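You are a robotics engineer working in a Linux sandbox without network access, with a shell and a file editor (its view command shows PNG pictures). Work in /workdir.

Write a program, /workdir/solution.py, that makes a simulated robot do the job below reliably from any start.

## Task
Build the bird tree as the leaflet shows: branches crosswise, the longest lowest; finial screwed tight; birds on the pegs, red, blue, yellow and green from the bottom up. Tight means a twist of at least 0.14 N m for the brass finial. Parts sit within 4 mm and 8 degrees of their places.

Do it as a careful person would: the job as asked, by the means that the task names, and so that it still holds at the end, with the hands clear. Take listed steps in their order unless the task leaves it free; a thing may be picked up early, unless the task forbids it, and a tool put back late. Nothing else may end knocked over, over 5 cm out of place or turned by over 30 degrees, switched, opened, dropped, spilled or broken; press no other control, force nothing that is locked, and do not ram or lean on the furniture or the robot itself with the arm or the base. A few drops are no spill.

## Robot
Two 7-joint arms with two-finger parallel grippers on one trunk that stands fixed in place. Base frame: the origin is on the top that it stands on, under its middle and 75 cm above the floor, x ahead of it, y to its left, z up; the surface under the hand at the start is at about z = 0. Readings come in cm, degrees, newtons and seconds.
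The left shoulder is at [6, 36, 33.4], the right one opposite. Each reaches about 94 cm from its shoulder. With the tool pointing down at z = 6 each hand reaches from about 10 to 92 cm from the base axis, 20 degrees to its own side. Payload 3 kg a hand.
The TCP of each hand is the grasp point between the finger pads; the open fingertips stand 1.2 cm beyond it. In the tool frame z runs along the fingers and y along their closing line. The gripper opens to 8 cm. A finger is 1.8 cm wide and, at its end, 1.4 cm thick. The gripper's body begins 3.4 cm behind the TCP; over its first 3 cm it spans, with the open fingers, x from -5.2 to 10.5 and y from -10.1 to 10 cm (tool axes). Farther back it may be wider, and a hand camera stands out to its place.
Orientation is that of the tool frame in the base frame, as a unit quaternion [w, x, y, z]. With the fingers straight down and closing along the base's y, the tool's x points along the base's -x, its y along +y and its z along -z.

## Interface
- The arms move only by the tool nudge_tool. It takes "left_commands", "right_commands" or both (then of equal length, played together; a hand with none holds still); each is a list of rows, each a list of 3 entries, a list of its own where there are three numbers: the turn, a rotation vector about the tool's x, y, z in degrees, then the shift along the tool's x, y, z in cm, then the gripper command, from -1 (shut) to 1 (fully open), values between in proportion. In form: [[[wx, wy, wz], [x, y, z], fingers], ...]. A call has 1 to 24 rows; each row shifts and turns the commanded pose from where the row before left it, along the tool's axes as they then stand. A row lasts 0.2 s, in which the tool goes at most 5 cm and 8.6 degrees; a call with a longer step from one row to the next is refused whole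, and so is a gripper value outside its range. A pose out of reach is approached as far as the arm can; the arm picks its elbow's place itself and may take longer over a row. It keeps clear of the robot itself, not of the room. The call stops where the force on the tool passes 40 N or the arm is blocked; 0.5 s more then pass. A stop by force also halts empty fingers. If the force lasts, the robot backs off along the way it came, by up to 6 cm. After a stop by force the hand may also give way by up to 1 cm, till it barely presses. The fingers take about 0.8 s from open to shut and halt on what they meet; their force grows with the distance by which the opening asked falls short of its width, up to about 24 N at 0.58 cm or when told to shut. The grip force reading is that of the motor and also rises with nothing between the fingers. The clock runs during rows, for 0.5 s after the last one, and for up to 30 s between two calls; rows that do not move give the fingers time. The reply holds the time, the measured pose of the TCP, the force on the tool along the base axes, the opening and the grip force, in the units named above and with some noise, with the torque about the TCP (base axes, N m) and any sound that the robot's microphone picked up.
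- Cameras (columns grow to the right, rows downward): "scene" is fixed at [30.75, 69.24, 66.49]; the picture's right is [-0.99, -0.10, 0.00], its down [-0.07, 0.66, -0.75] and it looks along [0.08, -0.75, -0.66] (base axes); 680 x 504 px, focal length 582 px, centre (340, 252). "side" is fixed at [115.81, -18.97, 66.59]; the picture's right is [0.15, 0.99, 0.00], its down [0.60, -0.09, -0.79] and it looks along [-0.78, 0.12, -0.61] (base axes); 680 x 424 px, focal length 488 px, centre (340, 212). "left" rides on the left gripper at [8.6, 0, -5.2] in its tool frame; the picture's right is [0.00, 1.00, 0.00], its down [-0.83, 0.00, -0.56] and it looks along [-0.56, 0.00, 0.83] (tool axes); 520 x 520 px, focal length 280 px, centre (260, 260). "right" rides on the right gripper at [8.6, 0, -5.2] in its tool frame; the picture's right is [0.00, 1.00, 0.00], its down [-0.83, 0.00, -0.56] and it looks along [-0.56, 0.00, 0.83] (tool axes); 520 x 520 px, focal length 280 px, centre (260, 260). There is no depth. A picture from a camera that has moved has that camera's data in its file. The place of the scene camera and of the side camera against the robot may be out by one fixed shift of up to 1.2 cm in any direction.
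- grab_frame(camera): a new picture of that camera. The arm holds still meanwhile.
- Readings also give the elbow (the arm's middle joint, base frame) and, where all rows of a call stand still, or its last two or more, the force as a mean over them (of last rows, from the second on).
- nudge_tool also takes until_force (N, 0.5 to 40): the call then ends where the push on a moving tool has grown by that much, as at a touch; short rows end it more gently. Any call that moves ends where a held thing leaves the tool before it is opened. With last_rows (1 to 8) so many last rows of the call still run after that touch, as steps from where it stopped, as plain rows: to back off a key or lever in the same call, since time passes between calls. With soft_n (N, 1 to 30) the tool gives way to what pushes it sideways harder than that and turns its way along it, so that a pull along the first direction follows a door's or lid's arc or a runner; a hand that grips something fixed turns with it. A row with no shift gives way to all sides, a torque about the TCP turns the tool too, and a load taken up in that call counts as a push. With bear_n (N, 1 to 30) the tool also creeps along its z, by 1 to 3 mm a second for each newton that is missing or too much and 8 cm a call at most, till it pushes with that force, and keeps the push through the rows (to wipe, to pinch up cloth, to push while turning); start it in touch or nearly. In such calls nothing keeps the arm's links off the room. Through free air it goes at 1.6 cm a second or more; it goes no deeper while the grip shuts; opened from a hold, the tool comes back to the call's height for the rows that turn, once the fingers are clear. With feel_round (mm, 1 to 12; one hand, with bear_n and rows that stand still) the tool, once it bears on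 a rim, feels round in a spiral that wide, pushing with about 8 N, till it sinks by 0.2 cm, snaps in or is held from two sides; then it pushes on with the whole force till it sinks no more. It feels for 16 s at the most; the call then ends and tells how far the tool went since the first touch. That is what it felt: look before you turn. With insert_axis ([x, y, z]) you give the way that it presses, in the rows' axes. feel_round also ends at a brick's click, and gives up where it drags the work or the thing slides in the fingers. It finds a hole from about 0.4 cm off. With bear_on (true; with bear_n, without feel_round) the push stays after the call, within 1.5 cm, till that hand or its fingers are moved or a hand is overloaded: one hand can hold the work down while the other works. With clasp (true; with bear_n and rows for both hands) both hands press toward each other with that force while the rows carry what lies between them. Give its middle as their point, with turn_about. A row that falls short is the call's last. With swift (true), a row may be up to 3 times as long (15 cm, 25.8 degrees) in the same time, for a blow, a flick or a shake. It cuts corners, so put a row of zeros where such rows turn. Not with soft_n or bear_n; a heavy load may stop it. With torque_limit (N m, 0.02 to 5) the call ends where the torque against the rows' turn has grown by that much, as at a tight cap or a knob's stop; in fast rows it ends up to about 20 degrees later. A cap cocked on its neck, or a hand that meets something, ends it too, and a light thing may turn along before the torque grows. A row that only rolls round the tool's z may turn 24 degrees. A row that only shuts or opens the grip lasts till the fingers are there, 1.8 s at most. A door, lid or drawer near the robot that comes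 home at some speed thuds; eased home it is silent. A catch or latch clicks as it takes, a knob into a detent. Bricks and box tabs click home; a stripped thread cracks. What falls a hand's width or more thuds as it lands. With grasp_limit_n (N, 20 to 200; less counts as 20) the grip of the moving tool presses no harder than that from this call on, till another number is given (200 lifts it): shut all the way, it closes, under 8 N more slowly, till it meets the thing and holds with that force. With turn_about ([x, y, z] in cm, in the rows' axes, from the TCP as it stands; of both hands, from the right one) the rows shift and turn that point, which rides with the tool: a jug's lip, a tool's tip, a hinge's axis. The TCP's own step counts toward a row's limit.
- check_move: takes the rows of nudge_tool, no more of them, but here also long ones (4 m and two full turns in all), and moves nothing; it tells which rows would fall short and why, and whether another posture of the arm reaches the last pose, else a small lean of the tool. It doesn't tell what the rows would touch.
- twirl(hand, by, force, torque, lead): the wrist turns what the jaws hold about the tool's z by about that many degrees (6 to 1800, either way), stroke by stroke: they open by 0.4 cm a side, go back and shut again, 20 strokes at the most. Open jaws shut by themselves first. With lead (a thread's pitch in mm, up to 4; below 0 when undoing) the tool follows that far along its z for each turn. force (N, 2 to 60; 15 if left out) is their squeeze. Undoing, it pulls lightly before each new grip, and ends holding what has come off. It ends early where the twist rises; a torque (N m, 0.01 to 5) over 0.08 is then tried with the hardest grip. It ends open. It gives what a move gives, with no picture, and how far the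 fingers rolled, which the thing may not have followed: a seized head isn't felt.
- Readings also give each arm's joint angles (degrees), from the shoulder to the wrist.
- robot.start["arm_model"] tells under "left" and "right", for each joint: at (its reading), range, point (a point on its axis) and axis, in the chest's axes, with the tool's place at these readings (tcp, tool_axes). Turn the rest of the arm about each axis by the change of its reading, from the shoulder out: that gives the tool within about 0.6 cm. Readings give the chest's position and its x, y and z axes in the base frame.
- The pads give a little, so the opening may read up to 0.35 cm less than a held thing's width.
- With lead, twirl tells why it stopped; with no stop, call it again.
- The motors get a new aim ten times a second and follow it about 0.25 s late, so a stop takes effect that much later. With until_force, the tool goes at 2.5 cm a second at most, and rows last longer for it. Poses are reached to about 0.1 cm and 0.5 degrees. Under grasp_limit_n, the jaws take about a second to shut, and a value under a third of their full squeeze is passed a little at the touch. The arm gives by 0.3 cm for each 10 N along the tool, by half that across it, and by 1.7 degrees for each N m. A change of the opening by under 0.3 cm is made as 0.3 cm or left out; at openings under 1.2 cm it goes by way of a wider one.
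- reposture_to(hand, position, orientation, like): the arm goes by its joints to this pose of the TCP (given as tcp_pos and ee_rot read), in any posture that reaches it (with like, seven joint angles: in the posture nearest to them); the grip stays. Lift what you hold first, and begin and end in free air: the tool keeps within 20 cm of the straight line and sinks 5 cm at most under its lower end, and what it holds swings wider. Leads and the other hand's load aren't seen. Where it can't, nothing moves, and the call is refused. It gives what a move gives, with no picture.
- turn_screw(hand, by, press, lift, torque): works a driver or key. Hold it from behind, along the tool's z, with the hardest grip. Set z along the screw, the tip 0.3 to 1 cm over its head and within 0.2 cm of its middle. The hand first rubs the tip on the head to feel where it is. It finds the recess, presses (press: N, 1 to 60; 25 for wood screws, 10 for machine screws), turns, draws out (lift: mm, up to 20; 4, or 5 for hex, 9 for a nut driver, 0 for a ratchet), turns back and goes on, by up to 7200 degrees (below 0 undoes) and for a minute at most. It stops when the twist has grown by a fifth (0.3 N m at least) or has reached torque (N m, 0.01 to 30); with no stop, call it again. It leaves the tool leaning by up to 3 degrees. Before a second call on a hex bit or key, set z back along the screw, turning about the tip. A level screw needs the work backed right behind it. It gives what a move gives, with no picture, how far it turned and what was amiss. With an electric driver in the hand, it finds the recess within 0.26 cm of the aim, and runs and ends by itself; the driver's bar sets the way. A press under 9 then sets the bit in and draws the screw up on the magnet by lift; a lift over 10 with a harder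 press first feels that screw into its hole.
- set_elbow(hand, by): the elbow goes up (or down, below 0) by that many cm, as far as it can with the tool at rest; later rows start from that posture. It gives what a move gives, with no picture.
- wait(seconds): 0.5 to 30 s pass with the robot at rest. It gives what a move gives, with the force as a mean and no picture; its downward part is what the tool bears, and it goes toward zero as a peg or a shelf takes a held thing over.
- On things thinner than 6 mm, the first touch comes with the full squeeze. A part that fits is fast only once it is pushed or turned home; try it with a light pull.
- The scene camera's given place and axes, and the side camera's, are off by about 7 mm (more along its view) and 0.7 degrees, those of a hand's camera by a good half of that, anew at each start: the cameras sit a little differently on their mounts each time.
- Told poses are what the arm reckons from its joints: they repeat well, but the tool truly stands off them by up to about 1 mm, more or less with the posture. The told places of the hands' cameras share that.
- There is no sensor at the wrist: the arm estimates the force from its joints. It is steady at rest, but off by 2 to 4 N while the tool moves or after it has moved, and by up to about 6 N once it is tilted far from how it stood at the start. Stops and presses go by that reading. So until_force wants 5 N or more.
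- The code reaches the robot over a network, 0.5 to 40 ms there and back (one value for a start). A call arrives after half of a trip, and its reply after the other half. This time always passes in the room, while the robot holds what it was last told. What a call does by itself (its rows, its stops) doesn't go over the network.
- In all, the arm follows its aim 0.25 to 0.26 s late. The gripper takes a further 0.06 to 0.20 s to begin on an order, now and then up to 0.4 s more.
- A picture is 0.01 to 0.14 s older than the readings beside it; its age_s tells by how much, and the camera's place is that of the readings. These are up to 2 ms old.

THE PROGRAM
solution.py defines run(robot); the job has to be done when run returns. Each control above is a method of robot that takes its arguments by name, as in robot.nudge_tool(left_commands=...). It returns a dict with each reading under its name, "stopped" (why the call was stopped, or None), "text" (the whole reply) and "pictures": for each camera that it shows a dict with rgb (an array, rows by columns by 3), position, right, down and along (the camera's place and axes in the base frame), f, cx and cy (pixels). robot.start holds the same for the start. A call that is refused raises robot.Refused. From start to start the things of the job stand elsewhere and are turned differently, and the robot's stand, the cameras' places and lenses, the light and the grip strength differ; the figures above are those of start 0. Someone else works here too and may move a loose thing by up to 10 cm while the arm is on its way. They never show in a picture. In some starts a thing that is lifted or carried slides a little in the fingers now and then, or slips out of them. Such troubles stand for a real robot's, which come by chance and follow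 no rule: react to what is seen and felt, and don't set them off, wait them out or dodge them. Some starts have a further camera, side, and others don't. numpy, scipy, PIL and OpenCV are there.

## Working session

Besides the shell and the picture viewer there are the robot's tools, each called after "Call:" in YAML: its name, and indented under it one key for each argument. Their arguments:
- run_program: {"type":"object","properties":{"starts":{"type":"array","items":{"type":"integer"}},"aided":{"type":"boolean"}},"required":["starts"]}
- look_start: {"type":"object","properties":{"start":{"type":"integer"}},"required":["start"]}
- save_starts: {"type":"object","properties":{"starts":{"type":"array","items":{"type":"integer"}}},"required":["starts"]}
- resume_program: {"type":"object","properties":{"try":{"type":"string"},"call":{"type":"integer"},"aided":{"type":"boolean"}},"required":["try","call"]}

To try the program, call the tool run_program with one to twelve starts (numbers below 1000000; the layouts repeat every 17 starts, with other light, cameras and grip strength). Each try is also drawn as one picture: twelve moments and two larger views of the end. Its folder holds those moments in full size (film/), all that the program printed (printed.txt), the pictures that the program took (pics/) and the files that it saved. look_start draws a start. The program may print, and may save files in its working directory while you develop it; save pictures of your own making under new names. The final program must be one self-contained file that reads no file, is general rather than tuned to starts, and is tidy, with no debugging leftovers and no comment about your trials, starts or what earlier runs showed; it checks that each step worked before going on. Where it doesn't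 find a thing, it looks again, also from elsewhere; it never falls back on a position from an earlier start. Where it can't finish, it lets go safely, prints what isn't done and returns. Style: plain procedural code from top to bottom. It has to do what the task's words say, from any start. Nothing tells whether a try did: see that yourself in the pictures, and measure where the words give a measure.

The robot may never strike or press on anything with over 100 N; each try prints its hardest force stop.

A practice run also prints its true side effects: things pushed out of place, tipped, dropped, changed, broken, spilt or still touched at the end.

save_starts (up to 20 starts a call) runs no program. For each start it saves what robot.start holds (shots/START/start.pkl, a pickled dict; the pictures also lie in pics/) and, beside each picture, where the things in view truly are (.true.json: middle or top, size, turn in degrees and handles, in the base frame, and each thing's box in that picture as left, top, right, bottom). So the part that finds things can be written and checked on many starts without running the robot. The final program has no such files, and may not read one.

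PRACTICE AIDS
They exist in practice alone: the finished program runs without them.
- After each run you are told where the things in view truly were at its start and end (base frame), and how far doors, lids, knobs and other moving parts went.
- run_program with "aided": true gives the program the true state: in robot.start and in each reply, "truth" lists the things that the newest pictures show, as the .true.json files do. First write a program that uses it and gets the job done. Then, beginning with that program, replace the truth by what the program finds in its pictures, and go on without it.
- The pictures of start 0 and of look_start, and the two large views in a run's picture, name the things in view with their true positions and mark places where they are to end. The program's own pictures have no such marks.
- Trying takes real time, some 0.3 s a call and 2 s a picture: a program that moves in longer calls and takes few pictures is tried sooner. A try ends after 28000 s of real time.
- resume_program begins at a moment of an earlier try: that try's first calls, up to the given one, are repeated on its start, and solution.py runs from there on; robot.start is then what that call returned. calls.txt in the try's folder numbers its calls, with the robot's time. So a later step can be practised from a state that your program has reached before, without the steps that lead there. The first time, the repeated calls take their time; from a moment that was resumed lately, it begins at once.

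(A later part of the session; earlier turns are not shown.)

```bash
cd /workdir; wc -l src/*.py; cat src/a_base.py src/b_shapes.py
```

```text
   112 src/a_base.py
   145 src/b_shapes.py
   338 src/c_arm.py
   111 src/d_see.py
   205 src/e_fit.py
   102 src/f_survey.py
   230 src/g_find.py
   371 src/h_plan.py
   505 src/i_act.py
  2119 total
"""Builds the bird tree: stem, spacers and branches, finial, birds.

Lengths are in cm and angles in degrees. A pose is a 4 x 4 matrix in the base frame.
Each part is found by fitting its shape to the hand cameras' pictures, carried along
paths checked against a model of the table, and looked at again once it is in place.
"""
from itertools import product
from types import SimpleNamespace

import cv2
import numpy as np
from numpy.linalg import inv, norm
from scipy import ndimage
from scipy.sparse.csgraph import dijkstra
from scipy.spatial import ConvexHull
from scipy.spatial.transform import Rotation

HANDS = ("left", "right")
job = SimpleNamespace()


class Setback(Exception):
    """A step did not work as planned; the caller looks again and retries."""


class Failure(Exception):
    """The job cannot be finished."""


# ---------------------------------------------------------------- geometry

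def shift(x=0.0, y=0.0, z=0.0):
    pose = np.eye(4)
    pose[:3, 3] = x, y, z
    return pose


def spin(vector):
    """The pose that turns by a rotation vector."""
    pose = np.eye(4)
    pose[:3, :3] = Rotation.from_rotvec(vector, degrees=True).as_matrix()
    return pose


def turn(axis, angle):
    return spin([angle * (axis == name) for name in "xyz"])


def apply(pose, points):
    return points @ np.swapaxes(pose[..., :3, :3], -1, -2) + pose[..., None, :3, 3]


def moved(pose, offset):
    return shift(*offset) @ pose


def rotation_between(a, b):
    """The rotation vector from pose a to pose b, in a's axes."""
    relative = np.swapaxes(a[..., :3, :3], -1, -2) @ b[..., :3, :3]
    return Rotation.from_matrix(relative).as_rotvec(degrees=True)


def resembles(pose, others, distance):
    """Which of some poses lie within a distance of a pose and are turned much like it."""
    return (norm(rotation_between(pose, others), axis=1) < 20) & (norm((others - pose)[:, :3, 3], axis=1) < distance)


def heading_of(vector):
    return np.degrees(np.arctan2(vector[1], vector[0]))


def lean_of(pose):
    return np.degrees(np.arccos(np.clip(pose[..., 2, 2], -1, 1)))


def pointing(heading, tilt=0.0):
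    """The tool's turn when its camera looks toward a heading; a positive tilt lowers the camera."""
    return turn("z", heading) @ turn("y", 180 - tilt)


def block(low, high, frame=np.eye(4), rounding=0.0):
    """An obstacle: a box between two corners in a frame, with rounded edges."""
    low, high = np.array(low, float), np.array(high, float)
    return frame @ shift(*(low + high) / 2), (high - low) / 2 - rounding, rounding


def ball(centre, radius):
    return shift(*centre), np.zeros(3), radius


def skin(box, spacing):
    """Points spread over the faces of a box."""
    frame, half = box[0], box[1] + box[2]
    ticks = [np.linspace(-h, h, int(np.ceil(2 * h / spacing)) + 1) for h in half]
    points = np.array(list(product(*ticks)))
    return apply(frame, points[(np.abs(points) > half - 1e-6).any(1)])


def gaps(points, boxes):
    """The distance of each point to the nearest of some boxes, below zero inside one."""
    points = points.astype(np.float32)
    nearest = np.full(points.shape[:-1], 50, np.float32)
    for frame, half, rounding in boxes:
        frame = inv(frame).astype(np.float32)
        beyond = np.abs(points @ frame[:3, :3].T + frame[:3, 3]) - half.astype(np.float32)
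        x, y, z = np.moveaxis(beyond, -1, 0)
        outside = np.sqrt(np.maximum(x, 0) ** 2 + np.maximum(y, 0) ** 2 + np.maximum(z, 0) ** 2)
        inside = np.minimum(np.maximum(np.maximum(x, y), z), 0)
        nearest = np.minimum(nearest, outside + inside - rounding)
    return nearest


# ---------------------------------------------------------------- the shapes of the kit

BOARD_TOP, BOARD_HALF = 1.2, (13.5, 44.0)
BASE_TOP, BASE_HALF, STEM_FOOT = 4.0, 5.5, 1.8
STEM_WOOD, STEM_LENGTH = 19.2, 20.0
SPACER_HEIGHT, BRANCH_THICKNESS, PEG_HEIGHT = 3.2, 1.0, 0.85
BRANCH_LENGTHS = (23.0, 20.0, 15.0, 12.0)
BIRD_COLOURS, ROUND_KINDS = ("red", "blue", "yellow", "green"), ("spacer", "finial")


def lathe(profile, frame=np.eye(4), sides=20):
    """The corners of a turned piece, given as (radius, height) pairs."""
    angles = (np.arange(sides) + 0.5) * 2 * np.pi / sides
    return apply(frame, np.array([(r * np.cos(a), r * np.sin(a), z) for r, z in profile for a in angles]))


def egg(radii, frame, rings=11):
    angles = np.linspace(0.1, np.pi - 0.1, rings)
    return apply(frame, lathe(zip(np.sin(angles), np.cos(angles)), sides=2 * rings) * radii)


def brick(low, high, frame=np.eye(4)):
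    return apply(frame, np.array(list(product(*zip(low, high))), float))


def square(half, z):
    return lathe([(half * np.sqrt(2), z)], sides=4)


def edge_samples(start, end, facing, other_facing, piece):
    length = norm(end - start)
    count = int(np.ceil(length / (0.25 + 0.02 * length)))
    return [(*(start + (end - start) * (k + 0.5) / count), *((end - start) / count), *facing, *other_facing, piece)
            for k in range(count)]


def make_shape(pieces, rims=(), stressed=(), bore=0.0, **more):
    """A shape of convex pieces, with points along their edges and along the rims of its holes.

    The edges of the stressed pieces count for more in a fit.
    """
    planes, samples = [], []
    for piece, corners in enumerate(pieces):
        hull = ConvexHull(corners)
        planes.append(np.unique(hull.equations.round(4), axis=0))
        for face, side in product(range(len(hull.simplices)), range(3)):
            other = hull.neighbors[face, side]
            facing, other_facing = hull.equations[[face, other], :3]
            if other > face and facing @ other_facing < 0.9999:
                samples += edge_samples(*corners[np.delete(hull.simplices[face], side)], facing, other_facing, piece)
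    for corners, up in rims:
        for start, end in zip(corners, np.roll(corners, 1, 0)):
            samples += edge_samples(start, end, (0, 0, up), (0, 0, up), -1)
    samples = np.array(samples)
    keep = np.ones(len(samples), bool)
    for (piece, walls), sign in product(enumerate(planes), (0.03, -0.03)):
        beside = samples[:, :3] + sign * (samples[:, 6:9] - samples[:, 9:12])
        keep &= (samples[:, 12] == piece) | (samples[:, 12] < 0) | ((beside @ walls[:, :3].T + walls[:, 3]).max(1) > 0)
    point, run, facing, other_facing, piece = np.split(samples[keep], [3, 6, 9, 12], 1)
    crease = ((facing * other_facing).sum(1) < 0.6) | (piece[:, 0] < 0)
    return SimpleNamespace(pieces=pieces, corners=np.vstack(pieces), planes=planes, point=point, run=run, facing=facing,
                           other_facing=other_facing, piece=piece[:, 0], crease=crease,
                           stress=np.where(np.isin(piece[:, 0], stressed), 5, 1), bore=bore, **more)


def base_shape():
    return make_shape([brick((-BASE_HALF, -BASE_HALF, BASE_TOP - 0.01), (BASE_HALF, BASE_HALF, BASE_TOP))],
                      [(square(0.63, BASE_TOP), 1)], middle=np.array([0, 0, BASE_TOP]), outline=(BASE_HALF, BASE_HALF))


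def stem_shape():
    """Its frame is at the lower end, z along it."""
    wood = brick((-0.58, -0.58, 0.02), (0.58, 0.58, STEM_WOOD - 0.02))
    stud = lathe([(0.25, STEM_WOOD), (0.25, STEM_LENGTH)], sides=12)
    return make_shape([wood, stud], stressed=[1], middle=np.array([0, 0, 9.6]), outline=(9.0, 0.65),
                      boxes=[block((-0.6, -0.6, 0), (0.6, 0.6, STEM_LENGTH))])


def spacer_shape():
    return make_shape([lathe([(1.5, 0), (1.5, SPACER_HEIGHT)])],
                      [(lathe([(0.93, 0)]), -1), (lathe([(0.93, SPACER_HEIGHT)]), 1)], bore=0.93,
                      middle=np.array([0, 0, 1.6]), outline=(0, 1.6),
                      boxes=[block((-1.5, -1.5, -0.1), (1.5, 1.5, 3.3), rounding=0.9)])


def branch_shape(length):
    """Its frame is under the hub, x along it."""
    half, top = length / 2, BRANCH_THICKNESS
    corners = [shift(x * (half - 0.6), y * 0.3) for x, y in product((-1, 1), repeat=2)]
    pegs = [shift(side * (half - 1.1), 0, top) for side in (-1, 1)]
    pieces = [np.vstack([lathe([(0.59, 0.02), (0.59, top - 0.02)], corner, 16) for corner in corners]),
              brick((-1.39, -1.39, 0.02), (1.39, 1.39, top - 0.02))]
    pieces += [lathe([(0.18, 0), (0.18, PEG_HEIGHT - 0.15), (0.08, PEG_HEIGHT)], peg, 12) for peg in pegs]
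    boxes = [block((-half, -0.9, 0), (half, 0.9, top)), block((-1.4, -1.4, 0), (1.4, 1.4, top))]
    boxes += [block((-0.25, -0.25, 0), (0.25, 0.25, PEG_HEIGHT), peg) for peg in pegs]
    return make_shape(pieces, [(square(0.65, top), 1), (square(0.65, 0), -1)], [2, 3], middle=np.array([0, 0, 0.5]),
                      outline=(half - 0.9, 0.95), boxes=boxes, pegs=pegs)


def finial_shape():
    return make_shape([lathe([(1.21, 0), (1.21, 1.58), (0.62, 2.54), (0.02, 3.03)], sides=24)],
                      middle=np.array([0, 0, 1.2]), outline=(0, 1.25),
                      boxes=[block((-1.25, -1.25, -0.2), (1.25, 1.25, 3.0), rounding=0.9)])


def bird_shape():
    """Its frame is under the foot, x where the beak points."""
    tail = (0, -0.52, -0.13), (1.6, 0.52, 0.13), shift(-2.1, 0, 2.21) @ turn("y", 35)
    body = [(1.4 * np.sqrt(1 - ((z - 1.1) / 1.7) ** 2), z) for z in np.arange(0, 2.8, 0.3)]
    pieces = [lathe(body, sides=24), egg((0.87, 0.87, 0.88), shift(0.3, 0, 2.84), 13), brick(*tail),
              lathe([(0.27, -0.6), (0.01, 0)], shift(1.78, 0, 2.85) @ turn("y", 90), 10)]
    pieces += [egg((0.96, 0.22, 0.61), shift(-0.19, side * 1.26, 1.41) @ turn("y", 22), 9) for side in (-1, 1)]
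    boxes = [block((-1.4, -1.4, -0.25), (1.4, 1.4, 2.6), rounding=1.25), ball((0.3, 0, 2.84), 0.87), block(*tail)]
    return make_shape(pieces, middle=np.array([0, 0, 1.5]), outline=(0, 1.45), boxes=boxes)


def kit():
    """All parts in the order in which they go on, each with the level of the tree that it belongs to."""
    def part(name, kind, shape, level):
        return SimpleNamespace(name=name, kind=kind, shape=shape, level=level, pose=None, hand=None, built=False,
                               cramped=False, last_place=job.site[:3, 3])

    spacer, bird = spacer_shape(), bird_shape()
    parts = [part("stem", "stem", stem_shape(), 0)]
    for level, length in enumerate(BRANCH_LENGTHS):
        parts += [part("spacer %d" % (level + 1), "spacer", spacer, level),
                  part("%d cm branch" % length, "branch", branch_shape(length), level)]
    parts.append(part("finial", "finial", finial_shape(), 4))
    for (level, colour), which in product(enumerate(BIRD_COLOURS), ("first", "second")):
        parts.append(part("%s %s bird" % (which, colour), colour, bird, level))
    return parts


def furniture(site):
    """The board, the base between its cleats, and the two rests for the stem."""
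    (x, y), half, cleat = BOARD_HALF, BASE_HALF, BASE_HALF + 1
    return [block((-x, -y, -1), (x, y, BOARD_TOP), site), block((-half, -half, 0), (half, half, BASE_TOP), site),
            block((-cleat, -2.8, 0), (cleat, 2.8, 2.3), site), block((-2.8, -cleat, 0), (2.8, cleat, 2.3), site),
            block((-12.6, -33.5, 0), (-9, -32.5, 1.9), site), block((-12.6, -20.9, 0), (-9, -19.9, 1.9), site)]


def part_boxes(part, pose):
    return [(pose @ frame, half, rounding) for frame, half, rounding in part.shape.boxes]
```

```bash
cd /workdir; cat src/h_plan.py
```

```text
# ---------------------------------------------------------------- where each part belongs

JAW_ROOM, LOOK_BACK, AIM_BACK, STEP_ASIDE, HOVER, LONGEST_SLIDE = 0.6, 7.0, 4.0, 1.5, 1.5, 7.0
SHALLOW, DEAD_END = 5.0, 30.0
DRAG = 1.0  # Tightening the finial turns the branches back by this much.


def mate_of(part):
    """The thing that a part goes into or onto."""
    if part.kind in BIRD_COLOURS:
        return [other for other in job.parts if other.kind == "branch"][part.level]
    return job.base if part.kind == "stem" else job.parts[0]


def seats(part):
    """The poses in which a part is in its place, and how far above them it begins to go on."""
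    mate, quarters = mate_of(part).pose, [turn("z", angle) for angle in range(0, 360, 90)]
    if part.kind == "stem":
        return mate @ shift(z=STEM_FOOT) @ np.array(quarters), BASE_TOP - STEM_FOOT
    forward = turn("z", heading_of(job.site[:, 0]) - heading_of(mate[:, 0]))
    if part.kind in BIRD_COLOURS:
        pegs = [mate @ peg @ forward for peg in mate_of(part).shape.pegs]
        perched = [other.pose for other in job.parts if other.kind == part.kind and other.built and other is not part]
        return np.array([peg for peg in pegs if all(norm((peg - pose)[:3, 3]) > 4 for pose in perched)]), PEG_HEIGHT
    height = BASE_TOP - STEM_FOOT + part.level * (SPACER_HEIGHT + BRANCH_THICKNESS)
    turns = [turn("z", angle) for angle in range(0, 360, 15)]
    if part.kind == "finial":
        height = STEM_WOOD
    elif part.kind == "branch":
        height += SPACER_HEIGHT
        turns = [forward @ turn("z", DRAG) @ about for about in quarters[1 - part.level % 2::2]]
    else:
        turns = turns[::2] + [about @ shift(z=SPACER_HEIGHT) @ turn("x", 180) for about in turns[::2]]
    return mate @ shift(z=height) @ np.array(turns), STEM_LENGTH - height


# ---------------------------------------------------------------- choosing a grasp

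def stem_grasps():
    """Each grasp is: how the part turns as the jaws close, the tool's pose on it then, its width there and a cost."""
    heights, pitches = (1.5, 4, 7, 10, 13, 16, 18), range(-120, -50, 10)
    for roll, z, side, pitch, back in product(range(-14, 15, 7), heights, range(0, 360, 90), pitches, (0.2, 0.5, 0.8)):
        yield (turn("z", roll), shift(z=z) @ pointing(side, pitch) @ shift(z=-back), 1.18,
               abs(roll) / 25 + abs(z - 10) / 10 + abs(pitch + 70) / 60 + back + SHALLOW * (abs(z - 10) > 4))


def branch_grasps(shape):
    """By the hub, across an arm, over an arm's faces when it lies on its side, or by a peg."""
    spots = [x for x in (0, -2.7, 2.7, -4.5, 4.5, -6.5, 6.5) if abs(x) < shape.outline[0]]
    holds = [(shift(x, 0, z), 1.8 if x else 2.8, abs(x) / 4 + z - 1.4) for x in spots for z in (1.4, 1.7)]
    holds += [(shift(x, 0, 0.5) @ turn("x", side) @ shift(z=z), 1.0, abs(x) / 4 + z + 1)
              for x in (-3.2, 3.2) for side in (-90, 90) for z in (0, 0.6, 1.2)]
    for roll, (hold, width, cost), side, pitch in product((0, -9, 9, -18, 18), holds, (0, 180), range(-50, 40, 10)):
        yield shift(z=0.5) @ turn("x", roll) @ shift(z=-0.5), hold @ pointing(side, pitch), width, cost + abs(roll) / 22
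    for peg, side in product(shape.pegs, range(45, 405, 45)):
        yield np.eye(4), peg @ shift(z=1.55) @ pointing(side), 0.36, SHALLOW + 2 * abs(np.cos(np.radians(side)))


def round_grasps(width, holds, step):
    """Across the axis, at some heights on it and with the tool drawn back by some way."""
    for (z, back), side, pitch in product(holds, np.arange(0, 360, step), np.arange(-180, 180, 7.5)):
        yield (np.eye(4), shift(z=z) @ pointing(side, pitch) @ shift(z=-back), width,
               back / 2 + abs(z - holds[0][0]) / 3 + SHALLOW * (back > 1))


def end_grasps(length):
    """From end to end, for a part that lies against something."""
    for side, flip, pitch, back in product(range(0, 360, 15), (0, 180), (-30, 0, 20), (0.1, 0.6)):
        across = shift(z=length / 2) @ turn("z", side) @ turn("x", 90)
        yield np.eye(4), across @ pointing(flip, pitch) @ shift(z=-back), length, SHALLOW + 0.5


def bird_grasps(shape):
    """By the body where the fingers miss the tail, from tail to breast, or by the head."""
    body = list(round_grasps(2.75, [(1.1, 0.35), (1.1, 0.7), (1.4, 0.45), (0.65, 0.1), (1.1, 1.15), (0.65, 1.15)], 7.5))
    tail = clustered(skin(shape.boxes[2], 0.2))
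    gap = least_gap(inv(np.array([grasp[1] for grasp in body])), tail, finger_boxes(2.75))
    yield from (grasp for grasp, room in zip(body, gap) if room > 0.08)
    offs, pitches = np.arange(-22.5, 23, 7.5), np.arange(-135, 136, 7.5)
    for off, flip, pitch, back in product(offs, (90, 270), pitches, (0, 0.4, 0.8)):
        lengthwise = shift(-0.4, 0, 1.85) @ turn("z", off) @ turn("y", -7)
        if back or abs(pitch) > 25:  # Taken deep from straight above, the tail rides up off the pad.
            yield np.eye(4), lengthwise @ pointing(flip, pitch) @ shift(z=-back), 3.5, 1 + abs(off) / 12 + back
    for side, flip, pitch in product(range(-45, 46, 15), (0, 180), range(-30, 31, 15)):
        head = shift(0.3, 0, 2.84) @ pointing(side + flip, pitch)
        yield np.eye(4), head @ shift(z=-0.75), 1.74, SHALLOW + 1 + abs(pitch) / 60
    yield from end_grasps(3.7)


def grasps_of(part):
    """A table of the grasps in which the hand is clear of the part itself.

    Those that cost SHALLOW or more are a last resort, for getting it out of a tight spot.
    """
    shape = part.shape
    if not hasattr(shape, "grasps"):
        if part.kind == "stem":
            found = stem_grasps()
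        elif part.kind == "spacer":
            holds = [(1.6, 0.1), (2.2, 0.1), (1.0, 0.1), (1.6, 0.6), (2.2, 0.6), (1.6, 1.1)]
            found = [*round_grasps(3.0, holds, 30), *end_grasps(SPACER_HEIGHT)]
        elif part.kind == "finial":
            holds = [(0.8, 0.3), (0.8, 0.65), (1.35, 0.4), (0.8, 1.05), (0.8, 1.35), (1.5, 1.05)]
            found = round_grasps(2.42, holds, 15)
        else:
            found = branch_grasps(shape) if part.kind == "branch" else bird_grasps(shape)
        roll, tool, width, cost = map(np.array, zip(*found))
        clear = np.min([least_gap(tool, job.body[hand], shape.boxes) for hand in HANDS], 0) > 0.35
        shape.grasps = np.rec.fromarrays([roll @ tool, tool, width, cost], dtype=[
            ("taken", float, (4, 4)), ("held", float, (4, 4)), ("width", float), ("cost", float)])[clear]
    return shape.grasps


def committed(part):
    """Whether a little less room and reach will do, as for a part that is in the hand or cannot be taken otherwise."""
    return part.hand is not None or part.cramped


def room_for(hand, part, tools, widths, steps):
    """The least room that the opened hand has at some poses, each shifted by some steps along its own axes.

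    Below zero it has too little. The part that it works on is not in its way.
    """
    boxes, room, slack = obstacles(hand, part), np.full(len(tools), 2.0), 0.15 * committed(part)
    ground, things = boxes[:len(job.ground)], boxes[len(job.ground):]
    for width in np.unique(widths):
        fingers, body = clustered(finger_points(width + JAW_ROOM)), job.body[hand]
        pairs = (fingers, ground, 0.12, 20), (body, ground, 0.3, 2), (body, things, 0.6, 1), (fingers, things, 0.25, 2)
        for step, (cloud, near, margin, gain) in product(steps, pairs):
            some = np.flatnonzero((widths == width) & (room > 0))
            gap = least_gap(tools[some] @ shift(*step), cloud, near)
            room[some] = np.minimum(room[some], gain * (gap - margin + slack))
    return room


def sidesteps(back):
    """The least steps from a part to where the hand looks at it from either side."""
    return [(0, side * STEP_ASIDE, -back) for side in (-1, 1)]


def way_out(back):
    return [(0, 0, -z) for z in np.arange(0, back, 2)] + sidesteps(back)


def tightness(room):
    return np.where(room > 0, 0.35 / (np.abs(room) + 0.25), np.inf)


def with_reach(hand, part, tools, cost, back, *later):
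    """Adds the cost of the arm's posture to those of tool poses, from which it slides on to some later ones.

    The cost is infinite out of reach, and after two failures there.
    """
    failures = sum((norm((tools - pose)[:, :3, 3], axis=1) < 3) & (norm((tools - pose)[:, :3, :3], axis=(1, 2)) < 0.45)
                   for who, pose in job.failed if who == hand)
    cost = cost + np.where(failures > 1, np.inf, 2 * failures)
    some = np.flatnonzero(np.isfinite(cost))
    if len(some):
        keys = np.hstack([np.round(tools[some, :3, 3] / 2.5), np.round(tools[some, :3, :2].reshape(-1, 6) * 4)])
        _, first, alike = np.unique(keys + 0.0, axis=0, return_index=True, return_inverse=True)
        least_ease = 0.45 - 0.35 * committed(part)
        postures, effort = best_postures(hand, tools[some[first]], least_ease, sidesteps(back))
        cost[some] += effort[alike.ravel()]
        postures = postures[alike.ravel()]
        for goals in [*(tools @ shift(*step) for step in sidesteps(back)), tools, *later]:
            some, postures = some[np.isfinite(cost[some])], postures[np.isfinite(cost[some])]
            if len(some):
                postures, ease = solve_arm(hand, goals[some], postures)
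                cost[some[(ease < 0.6 * least_ease) | (arm_gap(hand, postures) < 1 + least_ease)]] = np.inf
    return cost


def ground_costs(hand, part, tools, widths):
    """What it costs to take up or put down a part with the tool at some poses."""
    cost = np.full(len(tools), np.inf)
    down = np.flatnonzero(tools[:, 2, 2] < -0.45)
    cost[down] = tightness(room_for(hand, part, tools[down], widths[down], way_out(LOOK_BACK))) + 1 + tools[down, 2, 2]
    return with_reach(hand, part, tools, cost, LOOK_BACK)


def raised(tools, seat, height):
    """Tool poses shifted along the way in which a part goes onto its seat."""
    tools = np.array(tools)
    tools[..., :3, 3] += np.multiply.outer(height, seat[:3, 2])
    return tools


def mount_costs(hand, part, held, widths):
    """For each way to hold a part and each of its seats: the cost, and how high above the seat it is let go."""
    poses, entry = seats(part)
    tools = (poses @ held[:, None]).reshape(-1, 4, 4)
    keys = np.column_stack([tools[:, :3].reshape(-1, 12), np.repeat(widths, len(poses))]).round(2)
    _, first, alike = np.unique(keys + 0.0, axis=0, return_index=True, return_inverse=True)
    tools, widths = tools[first], np.repeat(widths, len(poses))[first]
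    room, drop = np.where(tools[:, 2, 2] < 0.2, 2.5, -1.0), np.zeros(len(tools))
    if part.kind == "finial":
        on_seat = inv(poses[0]) @ tools
        room[(on_seat[:, 2, 2] > -0.9985) | (on_seat[:, 2, 3] > 2)] = -1  # Twirling needs a deep, straight hold.
    elif part.kind in BIRD_COLOURS:
        room[tools[:, 2, 0] < -0.3] = -1  # A low camera judges the distance to the peg poorly.
    some = np.flatnonzero(room > 0)
    room[some] = room_for(hand, part, raised(tools[some], poses[0], entry + HOVER), widths[some], way_out(AIM_BACK))
    cost = np.full(len(tools), np.inf)
    longest = min(LONGEST_SLIDE, max(entry - 3, 0))
    highest = {"spacer": longest, "branch": longest, "finial": 0.5}.get(part.kind, 0.0)
    for height in sorted({*np.arange(0, entry + 1, 1.0), highest})[::-1]:
        some = np.flatnonzero(room > 0)
        lowered = raised(tools[some], poses[0], height)
        room[some] = np.minimum(room[some], room_for(hand, part, lowered, widths[some], [(0, 0, 0)]))
        if height <= highest:
            here = tightness(np.minimum(room[some], room_for(hand, part, lowered, widths[some], way_out(AIM_BACK)[1:])))
            better = here + 0.15 * height < cost[some]
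            cost[some[better]], drop[some[better]] = here[better] + 0.15 * height, height
    cost += 0.8 * np.maximum(0.5 - tools[:, 2, 0], 0)
    hover, lowest = raised(tools, poses[0], entry + HOVER), raised(tools, poses[0], drop)
    cost = with_reach(hand, part, hover, cost, AIM_BACK, lowest, lowest @ shift(z=-AIM_BACK))
    return cost[alike].reshape(len(held), len(poses)), drop[alike].reshape(len(held), len(poses))


def free_spots(part):
    """Clear places on the board, well apart from each other, the roomiest first."""
    spots = np.array(table_spots((-9, -4, 0, 4, 10.5), range(-38, 39, 4))) + (0, 0, BOARD_TOP)
    room = gaps(spots[:, None] + [(0, 0, 2), (0, 0, 8)], obstacles("left", part)[2:]).min(1)
    merit = np.where(room > 4, np.minimum(room, 11) - norm(spots[:, :2] - (48, 0), axis=1) / 7, -np.inf)
    chosen = []
    while len(chosen) < 3 and np.isfinite(merit.max()):
        chosen.append(spots[merit.argmax()])
        merit[norm(spots - chosen[-1], axis=1) < 9] = -np.inf
    return chosen


def ways_to_rest(part, upright):
    """Each way is: how the part comes to rest, how far it is tilted off that when let go, and how high.

    A part that is let go a little tilted rights itself. A lying bird may be rolled to get its tail out of the way.
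    """
    if upright:
        tilts = {"stem": [], "branch": [0]}.get(part.kind, [0, -6, 6, -12, 12, -18, 18, -24, 24])
        return [(np.eye(4), tilt, 0.05) for tilt in tilts]
    rolls = (0, -27, 27) if part.kind in BIRD_COLOURS and lean_of(part.pose) > 60 else [0]
    attitude = moved(part.pose, -part.pose[:3, 3])
    return [(attitude @ turn("z", roll), 0, height) for roll in rolls for height in (0.1, 0.7)]


def resting_poses(part, spot, attitude):
    lowest = apply(attitude, part.shape.corners - part.shape.middle)[:, 2].min()
    turns = np.array([turn("z", angle) for angle in range(0, 360, 30)])
    return shift(*spot) @ shift(z=-lowest) @ turns @ attitude @ shift(*-part.shape.middle)


def useful_grasps(part, spot, attitude):
    """For each hand, the best grasps on a part that rests in the open, and what it costs to go on from them."""
    key, pose = tuple(attitude[:3, :3].round(1).ravel()), resting_poses(part, np.array([150, 0, 0]), attitude)[0]
    if key not in job.worked_out:
        grasps = grasps_of(part)
        grasps = grasps[((pose @ grasps.taken)[:, 2, 2] < -0.6) & (grasps.cost < SHALLOW)]
        grasps = grasps[room_for("left", part, pose @ grasps.taken, grasps.width, [(0, 0, 0)]) > 0]
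        job.worked_out[key] = []
        for hand in HANDS:
            cost = mount_costs(hand, part, grasps.held, grasps.width)[0].min(1, initial=np.inf)
            if lean_of(attitude) > 10:
                some = np.argsort(grasps.cost + 8 * grasps.held[:, 2, 2])[:30]
                righting = putting_costs(hand, part, grasps.held[some], grasps.width[some], spot, True)[0]
                cost[some] = np.minimum(cost[some], righting)
            best = np.argsort(cost + grasps.cost)[:min(25, np.isfinite(cost).sum())]
            job.worked_out[key].append((hand, grasps[best], (cost + grasps.cost)[best]))
    return job.worked_out[key]


def onward_costs(part, spot, attitude):
    """For each resting pose on a spot, what it costs to get the part from there onto its seat."""
    key, poses = (part.name, *attitude[:3, :3].round(1).ravel(), *spot.round()), resting_poses(part, spot, attitude)
    if key not in job.worked_out:
        least = np.full(len(poses), DEAD_END if part is job.due else 0.0)
        for hand, grasps, cost in useful_grasps(part, spot, attitude) if part is job.due else []:
            tools = (poses[:, None] @ grasps.taken).reshape(-1, 4, 4)
            taking = ground_costs(hand, part, tools, np.tile(grasps.width, len(poses))).reshape(len(poses), len(grasps))
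            least = np.minimum(least, (cost + taking).min(1, initial=np.inf))
        body = clustered(np.vstack([skin(box, 1) for box in part.shape.boxes]))
        job.worked_out[key] = np.where(least_gap(poses, body, obstacles("left", part)[2:]) > 1.5, least, np.inf)
    return job.worked_out[key]


def putting_costs(hand, part, held, widths, spot, upright):
    """For each way to hold a part: the least cost to leave it on a spot and go on from there, and the tool's pose."""
    best, chosen = np.full(len(held), np.inf), np.array(held)
    for attitude, tilt, height in ways_to_rest(part, upright):
        poses = resting_poses(part, spot, attitude)
        costs = onward_costs(part, spot, attitude) + abs(tilt) / 6 + 2 * height
        some = np.flatnonzero(best > 2 + costs.min())
        if len(some):
            tools = poses[:, None] @ np.array([spin(tilt * tool[:3, 1]) @ tool for tool in held[some]])
            tools[..., 2, 3] += spot[2] + height - apply(tools[0] @ inv(held[some]), part.shape.corners)[..., 2].min(1)
            cost = ground_costs(hand, part, tools.reshape(-1, 4, 4), np.tile(widths[some], len(poses)))
            cost = cost.reshape(len(poses), -1) + costs[:, None]
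            better = cost.min(0) < best[some]
            best[some[better]] = cost.min(0)[better]
            chosen[some[better]] = tools[cost.argmin(0), np.arange(len(some))][better]
    return best, chosen


def stopovers(part):
    """Where and whether upright to put a part down for a new grasp, the better choices first."""
    return [(spot, upright) for upright, spot in product((True, False), free_spots(part))]


def choose_grasp(part, hands, like=None):
    """The hand and grasp with which a loose part gets onto its seat, or else onto a spot from which it does.

    With like, only grasps that resemble that pose count.
    """
    options = []
    for hand in hands:
        grasps = grasps_of(part)
        if like is not None:
            tools = part.pose @ grasps.taken
            grasps = grasps[resembles(like, tools, 2.5) & can_slide_to(hand, tools)]
        cost = ground_costs(hand, part, part.pose @ grasps.taken, grasps.width) + grasps.cost
        options.append((hand, grasps[np.isfinite(cost)], cost[np.isfinite(cost)]))
    best = (np.inf, None, None)
    for spot, upright in [(None, None)] * (part is job.due) + stopovers(part):
        for hand, grasps, cost in options:
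            if spot is None:
                some = np.flatnonzero(grasps.cost < SHALLOW)
            else:
                some = np.argsort(cost + 5 * upright * np.maximum(grasps.held[:, 2, 2], -0.75))[:40]
            if len(some):
                grasps = grasps[some]
                cost = cost[some] + (mount_costs(hand, part, grasps.held, grasps.width)[0].min(1) if spot is None
                                     else putting_costs(hand, part, grasps.held, grasps.width, spot, upright)[0])
                best = min(best, (cost.min(), hand, grasps[cost.argmin()]), key=lambda option: option[0])
        if best[0] < DEAD_END:
            break
    return best[1:]


def can_take(part):
    grasps = grasps_of(part)
    return any(np.isfinite(ground_costs(hand, part, part.pose @ grasps.taken, grasps.width)).any() for hand in HANDS)


def next_to_take(part):
    """A loose part itself, or else a neighbour that has to be moved out of its way first."""
    part.cramped = False
    if can_take(part):
        return part
    body = np.vstack([skin(box, 1) for box in part_boxes(part, part.pose)])
    loose = [other for other in job.parts if other is not part and other.pose is not None and not other.built]
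    loose = sorted(loose, key=lambda other: gaps(body, part_boxes(other, other.pose)).min())[:3]
    for count, neighbour in enumerate(loose, 1):
        poses = [other.pose for other in loose[:count]]
        for other in loose[:count]:
            other.pose = None
        helps = can_take(part)
        for other, pose in zip(loose, poses):
            other.pose = pose
        if helps and can_take(neighbour):
            return neighbour
    part.cramped = True
    return part


def choose_stopover(part):
    """The tool's pose for putting a held part down and whether it then stands; no pose if there is no room."""
    best = (np.inf, None, None)
    for spot, upright in stopovers(part):
        cost, tools = putting_costs(part.hand, part, inv(part.in_hand)[None], np.array([part.width]), spot, upright)
        best = min(best, (cost[0], tools[0], upright), key=lambda option: option[0])
        if best[0] < DEAD_END:
            break
    return best[1:]
```

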